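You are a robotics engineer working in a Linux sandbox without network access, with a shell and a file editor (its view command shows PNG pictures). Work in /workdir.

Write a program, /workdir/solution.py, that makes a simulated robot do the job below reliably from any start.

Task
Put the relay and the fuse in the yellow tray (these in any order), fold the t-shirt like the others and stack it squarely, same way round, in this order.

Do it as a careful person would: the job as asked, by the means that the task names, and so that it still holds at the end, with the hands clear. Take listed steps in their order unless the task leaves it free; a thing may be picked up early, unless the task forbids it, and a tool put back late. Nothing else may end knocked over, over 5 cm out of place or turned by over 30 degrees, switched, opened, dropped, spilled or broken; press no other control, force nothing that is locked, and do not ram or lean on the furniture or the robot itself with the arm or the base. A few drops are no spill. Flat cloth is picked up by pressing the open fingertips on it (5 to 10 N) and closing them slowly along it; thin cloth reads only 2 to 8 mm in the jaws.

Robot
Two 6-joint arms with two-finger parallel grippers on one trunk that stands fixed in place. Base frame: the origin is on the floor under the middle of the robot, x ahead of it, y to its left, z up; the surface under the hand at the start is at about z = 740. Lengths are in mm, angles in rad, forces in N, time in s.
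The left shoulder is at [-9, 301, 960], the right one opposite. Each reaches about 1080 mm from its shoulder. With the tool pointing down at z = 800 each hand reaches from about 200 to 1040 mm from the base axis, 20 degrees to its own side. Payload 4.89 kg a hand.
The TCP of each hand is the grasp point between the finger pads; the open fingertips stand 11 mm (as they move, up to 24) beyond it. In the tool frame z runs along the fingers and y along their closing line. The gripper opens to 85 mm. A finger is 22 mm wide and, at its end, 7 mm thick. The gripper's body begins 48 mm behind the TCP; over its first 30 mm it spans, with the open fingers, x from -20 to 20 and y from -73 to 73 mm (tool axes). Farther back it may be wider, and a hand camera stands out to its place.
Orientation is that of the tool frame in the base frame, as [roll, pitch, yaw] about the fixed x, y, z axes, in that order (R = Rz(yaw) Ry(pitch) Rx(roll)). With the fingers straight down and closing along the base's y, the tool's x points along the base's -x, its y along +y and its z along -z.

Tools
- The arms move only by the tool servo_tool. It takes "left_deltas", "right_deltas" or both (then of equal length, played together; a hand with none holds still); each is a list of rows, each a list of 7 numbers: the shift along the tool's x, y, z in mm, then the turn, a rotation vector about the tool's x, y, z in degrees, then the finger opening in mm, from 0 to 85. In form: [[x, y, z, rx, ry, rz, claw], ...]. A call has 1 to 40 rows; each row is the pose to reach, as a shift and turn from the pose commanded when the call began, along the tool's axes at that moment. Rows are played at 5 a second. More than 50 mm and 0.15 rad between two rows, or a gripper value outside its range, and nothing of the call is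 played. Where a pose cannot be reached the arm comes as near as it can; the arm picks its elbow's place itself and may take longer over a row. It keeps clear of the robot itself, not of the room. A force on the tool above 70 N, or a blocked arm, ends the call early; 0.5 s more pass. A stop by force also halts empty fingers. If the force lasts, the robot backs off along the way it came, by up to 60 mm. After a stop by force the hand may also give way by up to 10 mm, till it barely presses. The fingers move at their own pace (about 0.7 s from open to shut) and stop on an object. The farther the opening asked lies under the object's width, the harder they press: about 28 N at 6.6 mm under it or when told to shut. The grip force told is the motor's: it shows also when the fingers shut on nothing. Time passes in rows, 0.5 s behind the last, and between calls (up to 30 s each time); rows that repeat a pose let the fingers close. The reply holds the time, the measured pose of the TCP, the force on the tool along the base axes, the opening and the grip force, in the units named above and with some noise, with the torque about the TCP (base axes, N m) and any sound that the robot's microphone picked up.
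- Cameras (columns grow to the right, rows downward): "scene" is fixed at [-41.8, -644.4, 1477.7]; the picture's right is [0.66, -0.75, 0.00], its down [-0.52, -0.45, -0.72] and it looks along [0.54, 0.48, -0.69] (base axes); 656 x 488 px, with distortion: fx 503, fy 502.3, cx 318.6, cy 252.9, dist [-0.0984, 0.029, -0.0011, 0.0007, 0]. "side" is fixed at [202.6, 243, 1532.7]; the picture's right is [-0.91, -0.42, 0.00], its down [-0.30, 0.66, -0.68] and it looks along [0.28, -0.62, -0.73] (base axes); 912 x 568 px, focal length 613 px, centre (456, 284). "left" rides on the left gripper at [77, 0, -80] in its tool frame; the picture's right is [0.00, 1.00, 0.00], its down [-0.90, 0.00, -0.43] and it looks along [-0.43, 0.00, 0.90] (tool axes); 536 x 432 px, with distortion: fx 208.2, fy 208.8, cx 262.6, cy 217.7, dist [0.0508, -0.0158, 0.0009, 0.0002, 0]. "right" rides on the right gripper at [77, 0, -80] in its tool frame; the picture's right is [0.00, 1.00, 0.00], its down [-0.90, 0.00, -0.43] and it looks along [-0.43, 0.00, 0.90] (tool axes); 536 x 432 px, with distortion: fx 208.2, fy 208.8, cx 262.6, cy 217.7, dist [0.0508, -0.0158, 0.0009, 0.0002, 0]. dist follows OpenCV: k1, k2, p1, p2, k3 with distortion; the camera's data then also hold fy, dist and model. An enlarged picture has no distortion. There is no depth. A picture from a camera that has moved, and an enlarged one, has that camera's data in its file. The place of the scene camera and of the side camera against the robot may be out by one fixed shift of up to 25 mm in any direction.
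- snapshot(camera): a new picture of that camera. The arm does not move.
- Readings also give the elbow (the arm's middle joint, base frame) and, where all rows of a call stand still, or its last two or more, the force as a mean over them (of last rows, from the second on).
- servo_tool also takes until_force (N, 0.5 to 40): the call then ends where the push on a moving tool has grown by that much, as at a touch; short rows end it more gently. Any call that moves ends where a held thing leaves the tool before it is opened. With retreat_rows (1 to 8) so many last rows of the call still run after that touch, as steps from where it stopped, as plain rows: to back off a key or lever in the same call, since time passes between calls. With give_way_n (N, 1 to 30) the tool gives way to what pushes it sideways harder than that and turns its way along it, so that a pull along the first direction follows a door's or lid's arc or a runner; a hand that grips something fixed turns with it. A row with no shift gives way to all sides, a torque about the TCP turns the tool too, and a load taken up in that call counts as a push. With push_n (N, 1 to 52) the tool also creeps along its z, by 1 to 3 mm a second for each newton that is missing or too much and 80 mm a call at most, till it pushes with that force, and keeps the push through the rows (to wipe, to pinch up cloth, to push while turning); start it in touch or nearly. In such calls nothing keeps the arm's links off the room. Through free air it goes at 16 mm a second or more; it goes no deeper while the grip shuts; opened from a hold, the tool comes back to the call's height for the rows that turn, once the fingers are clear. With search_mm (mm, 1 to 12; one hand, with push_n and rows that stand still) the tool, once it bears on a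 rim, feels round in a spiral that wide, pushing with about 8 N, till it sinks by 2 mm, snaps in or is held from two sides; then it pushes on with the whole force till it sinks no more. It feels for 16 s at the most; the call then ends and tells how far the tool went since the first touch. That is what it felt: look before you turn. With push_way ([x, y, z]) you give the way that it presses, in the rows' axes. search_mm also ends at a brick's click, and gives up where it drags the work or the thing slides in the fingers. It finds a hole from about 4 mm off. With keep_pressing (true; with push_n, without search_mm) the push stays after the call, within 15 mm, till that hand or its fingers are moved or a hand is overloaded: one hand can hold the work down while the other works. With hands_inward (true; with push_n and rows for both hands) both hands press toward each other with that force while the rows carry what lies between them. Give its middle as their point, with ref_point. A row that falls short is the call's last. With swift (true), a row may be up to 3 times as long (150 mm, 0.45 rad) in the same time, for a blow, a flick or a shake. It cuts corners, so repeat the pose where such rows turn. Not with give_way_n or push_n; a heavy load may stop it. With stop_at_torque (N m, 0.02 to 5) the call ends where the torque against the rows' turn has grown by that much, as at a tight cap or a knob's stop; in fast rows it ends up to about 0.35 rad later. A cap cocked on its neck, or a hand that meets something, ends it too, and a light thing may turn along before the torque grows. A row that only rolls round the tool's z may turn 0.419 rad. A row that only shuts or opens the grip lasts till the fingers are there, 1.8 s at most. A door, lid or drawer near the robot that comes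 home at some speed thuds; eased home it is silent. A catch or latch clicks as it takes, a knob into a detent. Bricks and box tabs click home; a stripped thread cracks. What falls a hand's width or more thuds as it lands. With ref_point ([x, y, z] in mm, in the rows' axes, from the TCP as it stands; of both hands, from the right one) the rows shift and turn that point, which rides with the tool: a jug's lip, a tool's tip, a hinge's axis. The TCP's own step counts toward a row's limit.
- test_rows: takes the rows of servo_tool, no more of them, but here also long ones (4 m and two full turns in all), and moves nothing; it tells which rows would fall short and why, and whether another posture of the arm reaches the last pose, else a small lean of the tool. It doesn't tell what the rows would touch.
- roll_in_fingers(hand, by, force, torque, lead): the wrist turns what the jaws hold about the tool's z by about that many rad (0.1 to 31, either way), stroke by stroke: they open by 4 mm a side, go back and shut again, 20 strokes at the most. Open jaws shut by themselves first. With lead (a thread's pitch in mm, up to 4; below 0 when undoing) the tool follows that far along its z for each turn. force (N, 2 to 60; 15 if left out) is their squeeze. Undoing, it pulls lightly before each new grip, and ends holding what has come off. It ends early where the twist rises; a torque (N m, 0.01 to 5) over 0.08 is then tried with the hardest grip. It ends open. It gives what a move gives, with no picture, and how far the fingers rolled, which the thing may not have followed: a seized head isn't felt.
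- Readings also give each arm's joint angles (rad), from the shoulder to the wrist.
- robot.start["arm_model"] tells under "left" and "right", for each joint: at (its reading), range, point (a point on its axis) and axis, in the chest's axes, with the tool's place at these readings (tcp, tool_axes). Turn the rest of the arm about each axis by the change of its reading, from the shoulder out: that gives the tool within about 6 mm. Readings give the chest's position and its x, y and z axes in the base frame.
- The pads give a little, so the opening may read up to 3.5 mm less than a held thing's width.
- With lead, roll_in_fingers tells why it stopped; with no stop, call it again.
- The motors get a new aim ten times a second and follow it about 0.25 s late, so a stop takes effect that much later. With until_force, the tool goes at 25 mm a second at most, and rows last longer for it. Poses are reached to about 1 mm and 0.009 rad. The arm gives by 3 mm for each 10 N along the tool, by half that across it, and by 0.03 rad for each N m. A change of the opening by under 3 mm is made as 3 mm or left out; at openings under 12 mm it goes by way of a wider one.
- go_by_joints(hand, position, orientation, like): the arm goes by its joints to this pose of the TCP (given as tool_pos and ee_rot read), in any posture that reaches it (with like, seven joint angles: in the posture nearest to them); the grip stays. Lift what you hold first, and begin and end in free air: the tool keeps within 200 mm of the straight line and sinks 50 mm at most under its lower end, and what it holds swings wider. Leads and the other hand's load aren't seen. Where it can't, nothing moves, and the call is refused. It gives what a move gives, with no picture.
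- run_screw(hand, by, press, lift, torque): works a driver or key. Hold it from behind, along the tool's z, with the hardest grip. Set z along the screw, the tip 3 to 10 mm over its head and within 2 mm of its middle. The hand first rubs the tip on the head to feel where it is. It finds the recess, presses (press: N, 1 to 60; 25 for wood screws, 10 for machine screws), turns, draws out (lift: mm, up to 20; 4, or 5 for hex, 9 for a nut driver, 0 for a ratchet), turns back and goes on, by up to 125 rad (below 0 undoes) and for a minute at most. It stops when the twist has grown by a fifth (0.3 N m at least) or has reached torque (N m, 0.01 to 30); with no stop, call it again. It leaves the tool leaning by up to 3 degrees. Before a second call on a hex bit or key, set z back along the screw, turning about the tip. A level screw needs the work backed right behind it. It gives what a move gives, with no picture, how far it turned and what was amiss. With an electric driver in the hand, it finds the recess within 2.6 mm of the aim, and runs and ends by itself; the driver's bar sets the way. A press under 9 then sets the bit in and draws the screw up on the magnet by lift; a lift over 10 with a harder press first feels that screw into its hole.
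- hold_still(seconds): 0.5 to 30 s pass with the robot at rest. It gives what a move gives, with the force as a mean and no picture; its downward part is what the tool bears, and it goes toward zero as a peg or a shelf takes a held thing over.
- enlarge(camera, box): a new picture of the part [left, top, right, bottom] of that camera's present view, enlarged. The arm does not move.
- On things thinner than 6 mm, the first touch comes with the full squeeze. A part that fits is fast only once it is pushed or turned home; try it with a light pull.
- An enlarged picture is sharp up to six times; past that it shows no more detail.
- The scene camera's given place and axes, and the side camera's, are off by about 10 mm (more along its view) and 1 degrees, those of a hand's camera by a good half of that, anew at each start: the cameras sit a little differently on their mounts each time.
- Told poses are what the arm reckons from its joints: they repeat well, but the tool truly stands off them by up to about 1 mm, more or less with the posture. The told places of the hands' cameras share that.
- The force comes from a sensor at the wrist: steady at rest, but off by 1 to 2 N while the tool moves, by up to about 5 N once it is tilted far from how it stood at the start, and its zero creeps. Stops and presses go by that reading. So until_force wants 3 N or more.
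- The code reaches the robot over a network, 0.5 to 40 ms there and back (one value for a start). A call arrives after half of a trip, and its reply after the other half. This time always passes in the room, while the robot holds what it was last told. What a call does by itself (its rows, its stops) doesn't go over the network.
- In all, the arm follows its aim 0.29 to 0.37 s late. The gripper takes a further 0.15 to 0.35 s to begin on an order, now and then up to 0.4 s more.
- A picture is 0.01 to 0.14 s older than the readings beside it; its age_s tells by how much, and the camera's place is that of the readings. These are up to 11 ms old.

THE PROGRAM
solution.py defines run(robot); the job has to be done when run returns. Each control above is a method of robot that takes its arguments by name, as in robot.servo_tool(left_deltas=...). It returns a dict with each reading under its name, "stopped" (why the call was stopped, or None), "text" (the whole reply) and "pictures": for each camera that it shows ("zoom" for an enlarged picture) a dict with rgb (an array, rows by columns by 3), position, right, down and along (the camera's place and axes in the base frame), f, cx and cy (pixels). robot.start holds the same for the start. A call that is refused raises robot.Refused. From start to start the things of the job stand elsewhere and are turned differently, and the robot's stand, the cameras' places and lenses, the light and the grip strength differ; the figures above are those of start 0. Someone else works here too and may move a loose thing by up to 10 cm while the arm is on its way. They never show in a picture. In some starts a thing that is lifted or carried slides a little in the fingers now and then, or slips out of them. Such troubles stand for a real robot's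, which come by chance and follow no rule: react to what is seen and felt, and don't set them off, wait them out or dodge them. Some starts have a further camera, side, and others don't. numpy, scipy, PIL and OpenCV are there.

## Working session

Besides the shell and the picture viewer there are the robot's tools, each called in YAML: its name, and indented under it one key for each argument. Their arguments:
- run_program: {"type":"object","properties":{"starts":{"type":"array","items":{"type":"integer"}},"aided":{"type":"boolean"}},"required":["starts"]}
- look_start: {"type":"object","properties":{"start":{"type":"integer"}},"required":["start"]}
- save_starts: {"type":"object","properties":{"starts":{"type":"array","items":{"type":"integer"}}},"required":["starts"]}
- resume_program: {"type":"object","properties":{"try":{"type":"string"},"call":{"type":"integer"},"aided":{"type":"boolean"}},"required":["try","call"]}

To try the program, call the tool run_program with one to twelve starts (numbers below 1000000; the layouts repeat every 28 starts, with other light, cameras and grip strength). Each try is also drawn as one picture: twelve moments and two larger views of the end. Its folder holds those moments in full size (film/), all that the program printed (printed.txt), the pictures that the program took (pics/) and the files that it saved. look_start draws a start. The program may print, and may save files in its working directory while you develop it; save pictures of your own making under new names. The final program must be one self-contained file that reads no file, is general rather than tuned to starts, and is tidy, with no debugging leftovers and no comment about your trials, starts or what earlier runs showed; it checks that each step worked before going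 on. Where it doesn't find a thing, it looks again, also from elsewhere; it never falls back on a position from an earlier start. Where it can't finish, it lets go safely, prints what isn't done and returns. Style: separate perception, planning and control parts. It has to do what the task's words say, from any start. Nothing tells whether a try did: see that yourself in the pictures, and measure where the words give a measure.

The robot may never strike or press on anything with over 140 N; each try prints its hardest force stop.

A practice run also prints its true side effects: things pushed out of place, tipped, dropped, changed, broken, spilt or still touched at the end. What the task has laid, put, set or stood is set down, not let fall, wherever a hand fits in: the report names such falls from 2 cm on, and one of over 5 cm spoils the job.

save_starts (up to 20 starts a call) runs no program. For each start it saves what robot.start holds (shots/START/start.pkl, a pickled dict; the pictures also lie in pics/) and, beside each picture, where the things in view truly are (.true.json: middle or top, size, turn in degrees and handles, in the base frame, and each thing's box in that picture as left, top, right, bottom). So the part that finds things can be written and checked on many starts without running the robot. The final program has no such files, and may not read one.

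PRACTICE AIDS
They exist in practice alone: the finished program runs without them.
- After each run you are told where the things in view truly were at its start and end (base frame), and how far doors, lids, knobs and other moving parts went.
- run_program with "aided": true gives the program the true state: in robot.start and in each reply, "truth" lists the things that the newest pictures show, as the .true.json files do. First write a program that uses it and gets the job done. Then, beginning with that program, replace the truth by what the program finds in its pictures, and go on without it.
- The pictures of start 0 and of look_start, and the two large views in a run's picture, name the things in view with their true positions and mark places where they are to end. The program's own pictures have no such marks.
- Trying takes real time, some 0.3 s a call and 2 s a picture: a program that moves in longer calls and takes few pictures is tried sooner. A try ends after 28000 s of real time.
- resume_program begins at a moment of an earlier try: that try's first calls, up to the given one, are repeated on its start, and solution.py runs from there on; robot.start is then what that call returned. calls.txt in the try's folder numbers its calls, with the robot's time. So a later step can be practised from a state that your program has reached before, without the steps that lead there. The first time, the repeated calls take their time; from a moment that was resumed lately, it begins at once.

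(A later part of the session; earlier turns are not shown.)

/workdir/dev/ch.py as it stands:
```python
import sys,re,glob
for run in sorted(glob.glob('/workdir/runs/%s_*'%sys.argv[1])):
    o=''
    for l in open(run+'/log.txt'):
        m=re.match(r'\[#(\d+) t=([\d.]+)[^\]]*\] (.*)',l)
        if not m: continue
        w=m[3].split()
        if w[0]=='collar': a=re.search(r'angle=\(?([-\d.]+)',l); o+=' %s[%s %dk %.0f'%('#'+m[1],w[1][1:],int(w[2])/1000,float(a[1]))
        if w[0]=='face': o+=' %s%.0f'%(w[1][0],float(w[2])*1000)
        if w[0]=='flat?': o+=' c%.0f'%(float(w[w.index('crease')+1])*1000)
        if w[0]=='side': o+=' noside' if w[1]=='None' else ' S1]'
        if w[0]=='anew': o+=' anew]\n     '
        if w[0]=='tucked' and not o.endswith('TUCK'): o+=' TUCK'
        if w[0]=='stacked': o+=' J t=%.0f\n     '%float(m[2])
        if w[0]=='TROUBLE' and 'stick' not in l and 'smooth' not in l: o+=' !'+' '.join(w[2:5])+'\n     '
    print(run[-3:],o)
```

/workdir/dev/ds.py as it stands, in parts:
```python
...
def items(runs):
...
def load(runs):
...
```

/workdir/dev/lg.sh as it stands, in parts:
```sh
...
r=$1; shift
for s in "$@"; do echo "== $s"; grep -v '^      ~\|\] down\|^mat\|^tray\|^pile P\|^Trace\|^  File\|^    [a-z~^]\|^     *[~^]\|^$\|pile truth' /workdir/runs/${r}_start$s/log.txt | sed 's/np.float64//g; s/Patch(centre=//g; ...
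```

```bash
cd /workdir; cp -r src src_v9; python3 - <<'E'
import cv2,numpy as np,json
ims=[cv2.resize(cv2.imread('shots/%d/pics/000_%s.png'%(s,c)),(760,520)) for s in (10,11) for c in('scene','side') if cv2.imread('shots/%d/pics/000_%s.png'%(s,c)) is not None]
while len(ims)<4: ims.append(ims[0]*0)
cv2.imwrite('view/a.jpg',np.vstack([np.hstack(ims[:2]),np.hstack(ims[2:])]))
for s in (10,11):
    T={}
    for c in('scene','side','left','right'):
        try: j=json.load(open('shots/%d/pics/000_%s.true.json'%(s,c)))
        except: continue
        for t in (j if isinstance(j,list) else j.get('things',j)): T[t['name']]=t
    print(s)
    for n,t in T.items(): print('  ',n,t.get('centre'),t.get('size'),t.get('yaw'))
E
grep -h '^mat \|^tray \|^pile ' runs/021_*/log.txt runs/022_*/log.txt | grep '^mat' | cut -c1-120; ls sim dev; cat dev/sl.sh; cat mk.sh; nproc
```

```text
10
   relay [434.0, -175.0, 758.0] [28.0, 22.0, 36.0] -73.0
   yellow tray [690.0, -195.0, 755.0] [130.0, 170.0, 30.0] -90.0
   fuse [575.0, -114.0, 765.0] [22.0, 22.0, 50.0] 175.0
   orange t-shirt [752.0, -612.0, 785.0] None None
   grey plug [455.0, 31.0, 746.0] [13.0, 13.0, 48.0] -90.0
   green plug [495.0, 43.0, 746.0] [13.0, 13.0, 48.0] -90.0
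   brown plug [535.0, 55.0, 746.0] [13.0, 13.0, 48.0] -90.0
   blue plug [575.0, 55.0, 746.0] [13.0, 13.0, 48.0] -90.0
   black plug [615.0, 43.0, 746.0] [13.0, 13.0, 48.0] -90.0
   link knob [732.0, 180.0, 830.0] None None
11
   relay [727.0, -333.0, 758.0] [28.0, 22.0, 36.0] -29.0
   yellow tray None [120.0, 160.0] -90.0
   fuse [557.0, -388.0, 765.0] [22.0, 22.0, 50.0] 175.0
   orange t-shirt [860.0, -689.0, 785.0] None None
   grey plug [555.0, 31.0, 746.0] [13.0, 13.0, 48.0] -90.0
   green plug [595.0, 43.0, 746.0] [13.0, 13.0, 48.0] -90.0
   brown plug [635.0, 55.0, 746.0] [13.0, 13.0, 48.0] -90.0
   blue plug [675.0, 55.0, 746.0] [13.0, 13.0, 48.0] -90.0
   black plug [715.0, 43.0, 746.0] [13.0, 13.0, 48.0] -90.0
mat Patch(centre=array([ 752.5, -290. ]), angle=0.0, length=np.float64(695.0), width=np.float64(1190.0)) 
mat Patch(centre=array([ 795. , -247.5]), angle=0.0, length=np.float64(680.0), width=np.float64(1195.0)) 
mat Patch(centre=array([ 647.5, -292.5]), angle=0.0, length=np.float64(685.0), width=np.float64(1195.0)) 
mat Patch(centre=array([ 742.5, -195. ]), angle=0.0, length=np.float64(685.0), width=np.float64(1200.0)) 
mat Patch(centre=array([ 542.5, -292.5]), angle=0.0, length=np.float64(685.0), width=np.float64(1195.0)) 
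mat Patch(centre=array([ 850., -290.]), angle=0.0, length=np.float64(690.0), width=np.float64(1190.0)) 
mat Patch(centre=array([ 597.5, -252.5]), angle=0.0, length=np.float64(685.0), width=np.float64(1215.0)) 
mat Patch(centre=array([ 745. , -287.5]), angle=0.0, length=np.float64(680.0), width=np.float64(1195.0)) 
mat Patch(centre=array([ 550. , -292.5]), angle=0.0, length=np.float64(690.0), width=np.float64(1195.0)) 
mat Patch(centre=array([ 547.5, -392.5]), angle=0.0, length=np.float64(695.0), width=np.float64(1195.0)) 
mat Patch(centre=array([ 550. , -197.5]), angle=0.0, length=np.float64(690.0), width=np.float64(1195.0)) 
mat Patch(centre=array([ 797.5, -342.5]), angle=0.0, length=np.float64(685.0), width=np.float64(1205.0)) 
mat Patch(centre=array([ 597.5, -540. ]), angle=0.0, length=np.float64(685.0), width=np.float64(1200.0)) 
mat Patch(centre=array([ 600. , -542.5]), angle=0.0, length=np.float64(690.0), width=np.float64(1195.0)) 
mat Patch(centre=array([ 847.5, -287.5]), angle=0.0, length=np.float64(685.0), width=np.float64(1195.0)) 
mat Patch(centre=array([ 952.5, -252.5]), angle=0.0, length=np.float64(685.0), width=np.float64(1205.0)) 
mat Patch(centre=array([ 650., -280.]), angle=0.0, length=np.float64(690.0), width=np.float64(1200.0)) 
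mat Patch(centre=array([ 597.5, -140. ]), angle=0.0, length=np.float64(685.0), width=np.float64(1190.0)) 
mat Patch(centre=array([752.5,  10. ]), angle=0.0, length=np.float64(695.0), width=np.float64(1200.0)) 
mat Patch(centre=array([ 895. , -247.5]), angle=0.0, length=np.float64(680.0), width=np.float64(1195.0)) 
mat Patch(centre=array([ 842.5, -242.5]), angle=0.0, length=np.float64(685.0), width=np.float64(1195.0)) 
mat Patch(centre=array([ 850., -145.]), angle=0.0, length=np.float64(690.0), width=np.float64(1200.0)) 
mat Patch(centre=array([ 802.5, -242.5]), angle=0.0, length=np.float64(695.0), width=np.float64(1195.0)) 
mat Patch(centre=array([ 552.5, -387.5]), angle=0.0, length=np.float64(695.0), width=np.float64(1195.0)) 
dev:
ch.py
col.py
cs.py
ds.py
e1.py
e2.py
e3.py
e4.py
ends.py
fc.pkl
fc.py
fc2.py
fing.py
hangs.py
jt2.py
jtab.py
jv.py
k.py
kv.py
l2.sh
lg.sh
lib.py
lib0.py
lib1.py
mock0.py
mont.py
oc.py
ortho.py
ov.py
pick.py
pics.py
pk.pkl
pk.py
pk2.py
pk3.py
pk4.py
pt.py
pt2.py
pt3.py
pv.py
seq.py
shk.py
sl.sh
t_bulge.py
t_collar.py
t_crease.py
t_end.py
t_flank.py
t_floor.py
t_kin.py
t_left.py
t_parts.py
t_pile.py
t_pol.py
t_pol2.py
t_pol3.py
t_see.py
t_stack.py
t_wood.py
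tk.py
trio.py
tucks.py

sim:
cloth.py
heap0.npy
heap1.npy
heap2.npy
heap3.npy
heap4.npy
jit.py
lab.py
layouts.json
mkheap.py
mkheap2.py
mklay.py
run.py
t0.py
t1.py
tf.py
tr.py
tx.py
ty.py
tz.py
world.py
#!/bin/bash
for s in "$@"; do echo == $s; grep "^\[\|WHY\|stop\|Error" /tmp/s/$s/log.txt | grep -v "push\|\] pile\|down |\|DONE [pdk]\|\] tray\|berth" | sed 's/Patch(centre=//; s/, length.*width=[0-9.]*)//; s/ real=[0-9]*//; s/\(angle=[-0-9]*\)[.0-9]*/\1/; s/F[-0-9,]* //g; s/  */ /g' | cut -c1-${W:-190}; done
#!/bin/bash
cd /workdir/src; F="a_head.py b_see.py b2_cloth.py c_kin.py d_plan.py d2_plan.py e_ctl.py f_job.py g_shirt.py h_run.py"
cat $F | grep -v '^ *note(' > ../final.py
cat $F z1.py > ../devsol.py
if [ "$1" = final ]; then cp ../final.py ../solution.py; else cp ../devsol.py ../solution.py; fi
2
```

View /workdir/view/a.jpg

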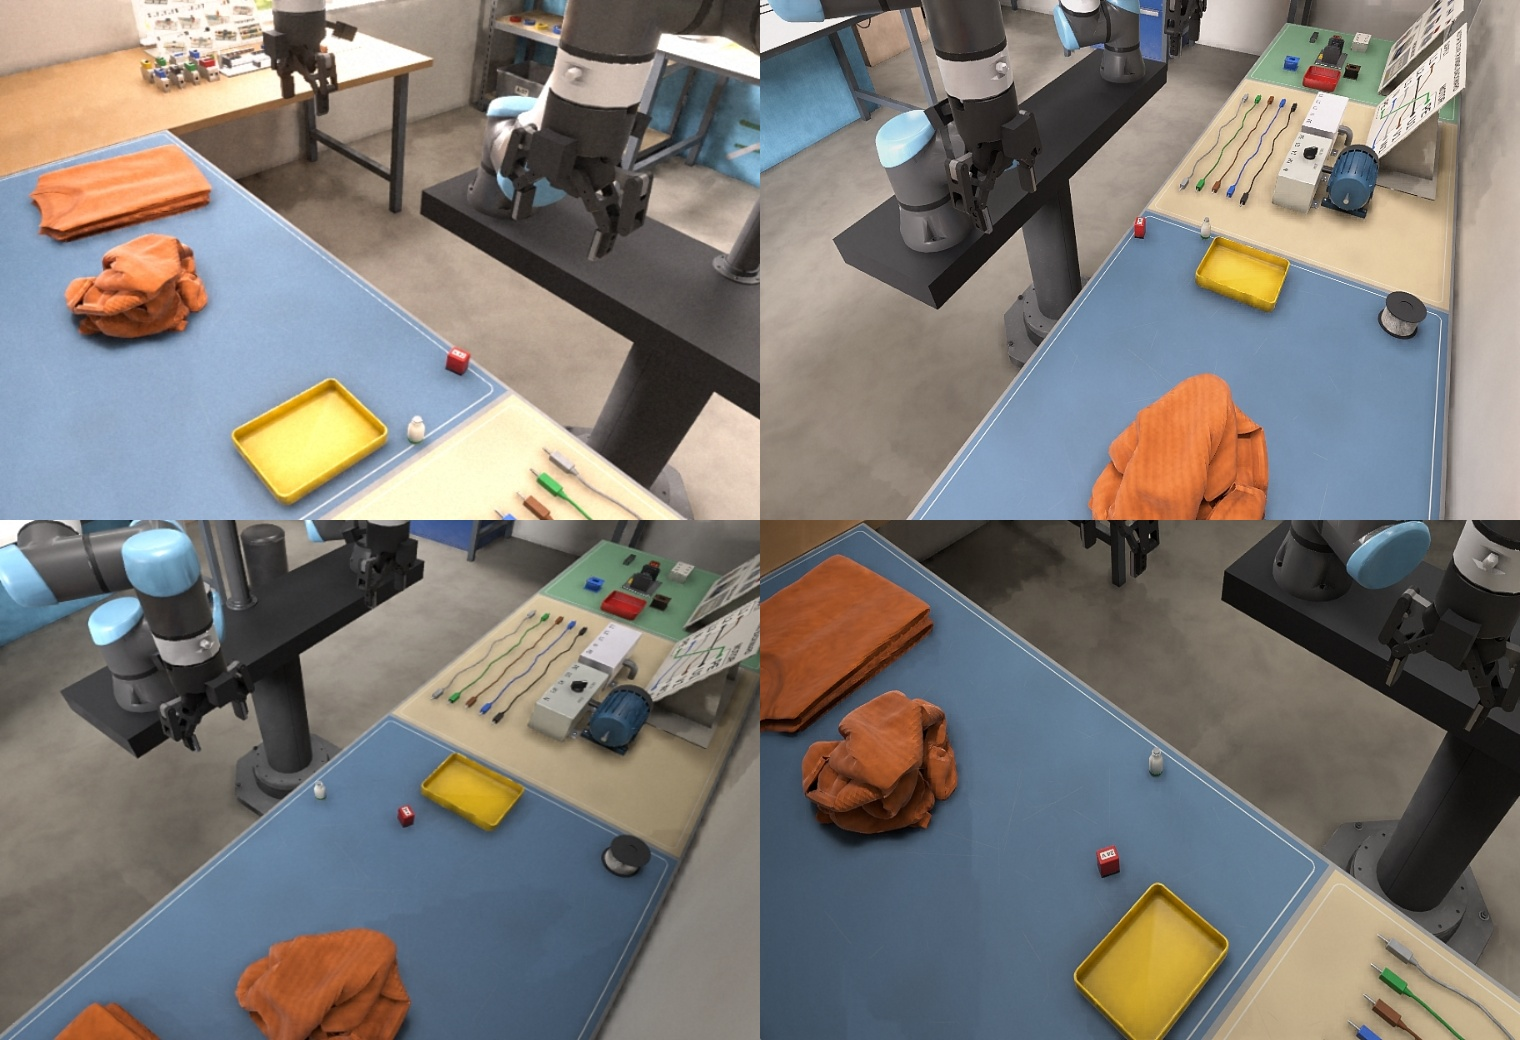

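```bash
cd /workdir; for s in runs/022_*; do echo "$s"; grep -E 'flat\?' $s/log.txt | sed 's/|.*//; s/ real=[0-9]*//' ; done; python3 dev/ch.py 022; cat src/b2_cloth.py; cat src/a_head.py
```

```text
runs/022_start112
[#164 t=245.4] flat? 0.7 [646.5 624.  615. ] [240.5 210.5] [-207.5 -216.5] crease 0.001 
runs/022_start113
[#136 t=194.8] flat? 0.9 [673.5 657.  675. ] [237.5 243.5] [-219.5 -230. ] crease 0.003 
runs/022_start114
[#115 t=164.2] flat? 0.8 [678.  673.5 666. ] [213.5 215. ] [-216.5 -224. ] crease 0.001 
runs/022_start115
[#143 t=204.4] flat? 0.5 [682.5 679.5 678. ] [177.5 180.5] [-231.5 -231.5] crease 0.001 
runs/022_start116
[#262 t=401.1] flat? 1.0 [663.  678.  667.5] [251.  243.5] [-185.  -174.5] crease 0.005 
runs/022_start117
[#168 t=250.1] flat? 1.0 [661.5 657.  631.5] [243.5 239. ] [-183.5 -192.5] crease 0.102 
runs/022_start120
[#144 t=215.1] flat? 1.0 [670.5 684.  696. ] [230.  252.5] [-186.5 -188. ] crease 0.028 
runs/022_start121
[#186 t=282.6] flat? 1.0 [672. 672. 672.] [221. 221.] [-186.5 -209. ] crease 0.041 
runs/022_start124
[#230 t=355.1] flat? 1.0 [681.  688.5 688.5] [219.5 228.5] [-203. -206.] crease 0.010 
runs/022_start125
[#184 t=286.8] flat? 0.9 [676.5 675.  667.5] [249.5 249.5] [-191. -179.] crease 0.002 
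[#199 t=311.2] flat? 1.0 [675.  663.  679.5] [233.  243.5] [-201.5 -194. ] crease 0.005 
runs/022_start126
[#147 t=214.1] flat? 0.5 [682.5 681.  676.5] [230.  222.5] [-218.  -228.5] crease 0.021 
runs/022_start127
[#137 t=199.1] flat? 0.9 [669.  682.5 694.5] [233.  231.5] [-207.5 -218. ] crease 0.034 
112  #54[.41 46k 61 #84[.67 204k -146 anew]
      #105[.69 194k 142 F0 noside anew]
      #127[.42 238k 99 anew]
      #147[.68 186k 135 T0 S1] #163[.73 278k 90 T0 c1 TUCK J t=338
     
113  #54[.36 45k 89 #85[.39 238k -95 anew]
      #105[.66 205k 138 F0 S1] #120[.58 270k 89 T0 S1] #135[.72 309k 89 T0 c3 TUCK J t=318
     
114  #54[.35 49k 56 #83[.69 179k 112 F0 S1] #99[.60 299k 81 T0 S1] #114[.61 274k 89 T0 c1 TUCK J t=243
     
115  #54[.36 50k 83 #84[.47 110k -114 anew]
      #105[.48 163k 139 anew]
      #126[.67 206k 131 T0 S1] #142[.57 266k 90 T0 c1 TUCK J t=317
     
116  #54[.36 43k 101 #89[.48 129k 142 anew]
      #109[.43 205k -121 S1] #122[.44 172k 48 anew]
      #143[.44 173k -109 anew]
      #163[.48 203k 109 anew]
      #183[.46 207k -127 anew]
      #204[.51 142k -121 anew]
      #225[.67 190k 143 F0 noside anew]
      #246[.70 218k 132 T0 S1] #261[.66 291k 83 T0 c5 TUCK J t=506
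     
117  #63[.37 45k 70 #94[.44 131k 133 anew]
      #115[.53 177k 151 F0 noside anew]
      #137[.65 204k 133 F0 S1] #152[.54 258k 99 T0 S1] #167[.56 280k 89 T0 c102 TUCK J t=350
     
120  #61[.35 47k 106 #91[.73 196k 146 T0 noside anew]
      #113[.66 213k 128 F0 S1] #128[.53 257k 96 T0 S1] #143[.67 288k 87 T0 c28 TUCK J t=306
     
121  #54[.36 45k 85 !move was cut
      #64[.35 65k 63 !move was cut
      #75[.40 67k -148 #113[.64 178k -140 anew]
      #134[.48 127k -114 anew]
      #155[.54 182k 113 F0 S1] #170[.63 264k 89 T0 S1] #185[.60 264k 90 T0 c41 TUCK J t=387
     
124  #63[.35 48k 79 #106[.43 198k 92 S1] #120[.45 236k 75 F0 S1] #135[.44 229k 85 anew]
      #156[.51 190k 108 F0 S1] !move was cut
      #171[.40 83k 50 #192[.61 198k -130 anew]
      #214[.72 195k 130 T0 S1] #229[.61 279k 87 T0 c10 TUCK J t=456
     
125  #67[.41 47k 62 #97[.47 129k 130 anew]
      #118[.57 245k 131 F0 S1] #133[.51 224k 93 F0 S1] #148[.52 247k 87 F0 anew]
      #169[.69 220k 128 T0 S1] #183[.57 274k 82 T0 c2 S1] #198[.54 273k 85 T0 c5 TUCK J t=398
     
126  #54[.37 46k 100 #89[.53 110k 146 F0 noside anew]
      #110[.72 221k -135 anew]
      #131[.68 185k 121 T0 S1] #146[.71 296k 89 T0 c21 TUCK J t=304
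     
127  #54[.36 44k 84 #84[.65 188k 141 T0 noside anew]
      #106[.69 202k 136 F0 S1] #121[.63 288k 92 T0 S1] #136[.64 298k 90 T0 c34 TUCK J t=292
     


# ======================================================================================
# Perception: the loose shirt
# ======================================================================================
# A place on the flat shirt is (distance down from the top of the collar, distance from the middle).
LENGTH, HALF_WIDTH = 660.0, 238.0
SLEEVE = np.array([(285.0, 250), (297, 286), (171, 371), (60, 215)])
FLANK = np.array([(340.0, HALF_WIDTH), (295, HALF_WIDTH)])
FAR_SEAM = np.array([(310.0, -HALF_WIDTH), (LENGTH, -HALF_WIDTH), (LENGTH, -70)])
CORNER = np.array([(170.0, 170), (0, 0), (170, -170)])


def neckline(depth, half=85.0, count=9):
    b = np.linspace(half, -half, count)
    return np.c_[depth * (1 - (b / half) ** 2) ** 0.65, b]


COLLAR = np.vstack([SLEEVE[-1:], neckline(22), SLEEVE[-1:] * (1, -1)])


class Sheet(Chart):
    """Where the loose shirt lies on the mat, seen from above. What the pile hides is unknown."""

    def __init__(self, views, mat, pile, level=TABLE + 5):
        half = vec(mat.length, mat.width) / 2 + 30
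        super().__init__(mat.centre - half, mat.centre + half, 3.0)
        cloth, bare = np.zeros((2,) + self.xy.shape[:2], bool)
        for view in views:
            kind, clear = view.kinds(self.xy, level), mat.outside(self.xy) < 8
            for z in (TABLE, TABLE + 20, PILE_TOP) if pile else ():
                share = (z - level) / (view.position[2] - level)
                clear &= pile.outside(self.xy + share * (view.position[:2] - self.xy)) > 17
            cloth |= clear & (kind == CLOTH)
            bare |= clear & np.isin(kind, (MAT, YELLOW))
        parts = blobs(grown(grown(cloth & ~bare, -2), 2), 300)
        if not parts:
            raise Trouble('the shirt is not to be seen')
        self.mask = ndimage.binary_fill_holes(parts[0])
        self.points = self.xy[self.mask]
        self.area = len(self.points) * self.step ** 2
        self.field = cv2.GaussianBlur(self.mask.astype('f4') - (bare & ~self.mask), (0, 0), 1.7)

    def tip(self, reach, depth=42.0):
        """A spot just inside the cloth where a measure (one value for each point) is greatest, and the way in."""
        end = self.points[np.argmax(reach)]
        inward = unit(self.points[norm(self.points - end, axis=1) < depth].mean(0) - end)
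        return end + depth / 2 * inward, inward

    def edge(self, xy, direction, reach=330.0):
        """Where a line from a point first meets the cloth."""
        line = xy + np.outer(np.arange(0, reach, 1.5), direction)
        inside = self.read(self.mask.astype('f4'), line, cv2.INTER_LINEAR) > 0.5
        if not inside.any():
            raise Trouble('the shirt does not lie where it was laid')
        return line[np.argmax(inside)]

    def agreement(self, chain, frames):
        """How well a piece of outline follows the cloth's edge, for each frame (x, y, angle); 1 is best."""
        points, normals = (a @ (1, 1j) for a in along_outline(chain, 12.0, closed=False))
        origins, turns = (frames[:, :2] @ (1, 1j))[:, None], np.exp(1j * np.radians(frames[:, 2:]))
        inner, outer = (origins + turns * (points + s * normals) for s in (-8, 8))
        inner, outer = (self.read(self.field, np.stack([z.real, z.imag], -1), cv2.INTER_LINEAR) for z in (inner, outer))
        return (inner - outer).sum(1) / (0.6 + 0.7 * (abs(inner) + abs(outer) > 0.3) * 2).sum(1)


def best_frame(fit, tries, count):
    """The best fit and its frame, polished from so many of the best tries (x, y, angle) that lie apart."""
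    tries, found = tries[np.argsort(-fit(tries))], []
    while len(found) < count and len(tries):
        best = polish(lambda p: -fit(p[None])[0], tries[0], vec(8, 8, 3))
        found.append((fit(best[None])[0], Patch(best[:2], best[2], 0, 0)))
        tries = tries[norm(tries[:, :2] - tries[0, :2], axis=1) > 70]
    return max(found, key=lambda f: f[0])


def find_collar(sheet):
    """The fit and the frame, pointing left or right, in which the shoulders and a sleeve follow the cloth's edge."""
    def fit(frames):
        sleeves = [sheet.agreement(chain, frames) for chain in (SLEEVE, SLEEVE[::-1] * (1, -1))]
        return 0.45 * sheet.agreement(COLLAR, frames) + 0.25 * sheet.agreement(COLLAR[1:-1], frames) \
            + 0.3 * np.max(sleeves, 0)

    border, angles = sheet.outline(sheet.mask)[::3], np.r_[-150:-41:6, 42:151:6]
    return best_frame(fit, np.vstack([np.c_[border - 22 * way(a), np.full(len(border), a)] for a in angles]), 3)


def refit_collar(sheet, guess, reach):
    """The fit and the frame, near a guess, in which the shoulders and the near side follow the cloth's edge."""
    def fit(frames):
        return sum(w * sheet.agreement(chain, frames) for w, chain in (
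            (0.55, COLLAR), (0.3, COLLAR[1:-1]), (0.05, SLEEVE), (0.1, FLANK)))

    steps = np.arange(-reach, reach + 1, 10.0)
    return best_frame(fit, np.array([np.r_[guess.point(a, b), guess.angle + turn]
                                     for a in steps for b in steps for turn in range(-15, 16, 5)]), 1)


def find_far_side(sheet):
    """The fit and the frame, pointing left, in which the far sleeve, side and hem corner follow the cloth's edge."""
    def fit(frames):
        return 0.6 * sheet.agreement(FAR_SEAM, frames) + 0.4 * sheet.agreement(SLEEVE[::-1] * (1, -1), frames)

    border = sheet.outline(sheet.mask)[::3]
    return best_frame(fit, np.vstack([np.c_[border - LENGTH * way(a) + HALF_WIDTH * way(a + 90), np.full(len(border), a)]
                                      for a in range(45, 116, 5)]), 2)


def find_hem_corner(sheet):
    """The fit and the place of a square corner with long edges on the cloth's far side; left is better than right."""
    middle = sheet.points.mean(0)

    def fit(frames):
        return sheet.agreement(CORNER, frames) + (frames[:, 1] - middle[1]) / 8000

    border = sheet.outline(sheet.mask)[::2]
    border = border[border[:, 0] > middle[0]]
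    value, frame = best_frame(fit, np.vstack([np.c_[border, np.full(len(border), a)] for a in range(100, 261, 6)]), 2)
    return value, frame.centre


def find_neckline(view, frame, level):
    """How far down and aside from its place in a frame the seam of the front's neckline shows; None if it does not."""
    chart = Chart((-10, -154), (150, 154), 1.5)
    spots = frame.points(chart.xy)
    shade, inside = cv2.GaussianBlur(view.shade(spots, level), (0, 0), 1.3), grown(view.kinds(spots, level) == CLOTH, -3)
    bends = np.dstack([cv2.Sobel(shade, cv2.CV_32F, *order) * inside for order in ((0, 2), (1, 1), (2, 0))])
    shifts, found = Chart((-24, -54), (37, 55), 3.0).xy.reshape(-1, 2), []
    for half, turn in itertools.product((74, 86), (-9, 0, 9)):
        seam = Patch(vec(50, 0), turn, 0, 0).points(neckline(100, half, 15)[1:-1] - (50, 0))
        points, normals = along_outline(seam, 7.0, closed=False)
        weights = np.c_[normals[:, 0] ** 2, 2 * normals.prod(1), normals[:, 1] ** 2]
        ridge = np.max([(chart.read(bends, points + d * normals + shifts[:, None], cv2.INTER_LINEAR) * weights).sum(-1)
                        for d in np.linspace(-3.6, 3.6, 5)], 0)
        found.append(np.percentile(ridge, 25, axis=1))
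    strength = np.max(found, 0)
    return shifts[np.argmax(strength)] if strength.max() > 0.036 else None


def creased(view, frame, level, depth):
    """The share of the chest in which creases or edges show, darker by so much than the cloth beside them."""
    local = Chart((0, -150), (PACKET[0], 150), 2.0).xy
    shade = cv2.GaussianBlur(view.shade(frame.points(local), level), (0, 0), sigmaX=1.8, sigmaY=1.2)
    chest = (abs(local - (195, 0)) < (150, 122)).all(-1) & (norm(local / (128, 112), axis=-1) > 1)
    return (cv2.morphologyEx(shade, cv2.MORPH_BLACKHAT, disc(6))[chest] > depth).mean()


def lengths(sheet, frame, sides):
    """How far the cloth reaches from the collar, along lines at these distances from the middle."""
    return vec(*(frame.local(sheet.edge(frame.point(LENGTH + 90, b), -way(frame.angle), 650))[0] for b in sides))


def widths(sheet, frame, a):
    """Where the cloth's near and far edges lie, so far down from the collar."""
    return vec(*(frame.local(sheet.edge(frame.point(a, 380 * s), -s * way(frame.angle + 90), 380))[1] for s in (1, -1)))


def far_side(sheet, frame, flat):
    """The spots by which to lift the shirt's far side: at its shoulder and toward its hem; None if they don't show."""
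    local, inward = frame.local(sheet.points), way(frame.angle + 90)
    shoulder = frame.point(80, -190)
    low, _ = sheet.tip(np.where(local[:, 0] > 440, local @ (1, -0.7), -np.inf), 50)
    try:
        shift = norm(sheet.edge(shoulder, inward, 70) - shoulder)
        if flat and frame.local(low)[0] > 590:
            low = sheet.edge(frame.point(580, -330), inward) + 22 * inward
    except Trouble:
        return None
    shoulder = shoulder + (shift + 15) * inward * (shift > 1)
    return [shoulder, low] if (440 if flat else 470) < norm(low - shoulder) < 640 else None


def overhangs(sheet, pile):
    """How far cloth stands out over each of the pile's edges: collar end, left, other end, right."""
    local = pile.local(sheet.points)
    local = local[pile.outside(sheet.points) < 200]
    return np.r_[local.max(0), -local.min(0)] - np.tile(PACKET, 2) / 2


def bulge(sheet, pile):
    """How far cloth stands out of the straight course of the stack's sides and of its lower end."""
    points, worst = sheet.points[pile.outside(sheet.points) < 200], 0.0
    for turn, length in ((90, PACKET[0]), (180, PACKET[1]), (270, PACKET[0])):
        out, along = pile._replace(angle=pile.angle + turn).local(points).T
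        stations = np.arange(20 - length / 2, length / 2 - 19, 12)
        edge = vec(*(out[abs(along - station) < 6].max(initial=0) for station in stations))
        edge -= theilslopes(edge, stations)[0] * stations
        worst = max(worst, edge.max() - np.median(edge))
    return worst
"""Puts the relay and the fuse in the tray, then folds the T-shirt and stacks it on the pile."""
import itertools
from collections import namedtuple
from contextlib import suppress
from functools import partial

import cv2
import numpy as np
from scipy import ndimage
from scipy.optimize import minimize
from scipy.spatial.transform import Rotation
from scipy.stats import theilslopes

# Lengths are in mm, angles in degrees, forces in N, all in the base frame.
TABLE = 740.0
PILE_TOP = TABLE + 39
PACKET = (372.0, 286.0)
HANDS = ('left', 'right')
SIDE = {'left': 1, 'right': -1}
OTHER = {'left': 'right', 'right': 'left'}
UP = np.array([0.0, 0.0, 1.0])
norm = np.linalg.norm


class Trouble(Exception):
    """A step did not work out."""


class Cramped(Trouble):
    """The arms cannot make a move where the things lie."""


# A picture that shows nothing of what was expected can also leave a measurement without points.
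SETBACKS = (Trouble, ValueError, IndexError, cv2.error)


def vec(*values):
    return np.array(values, float)


def unit(v):
    return v / np.maximum(norm(v, axis=-1, keepdims=True), 1e-9)


def way(angle):
    """Level unit vector at an angle from the x axis."""
    return vec(np.cos(np.radians(angle)), np.sin(np.radians(angle)))


def angle_of(v):
    return np.degrees(np.arctan2(v[..., 1], v[..., 0]))


def wrap(angle, period=360.0):
    return (angle + period / 2) % period - period / 2


def across(v):
    """A level vector turned a quarter turn to the left."""
    return vec(-v[1], v[0])


def at(xy, z):
    return vec(xy[0], xy[1], z)
```

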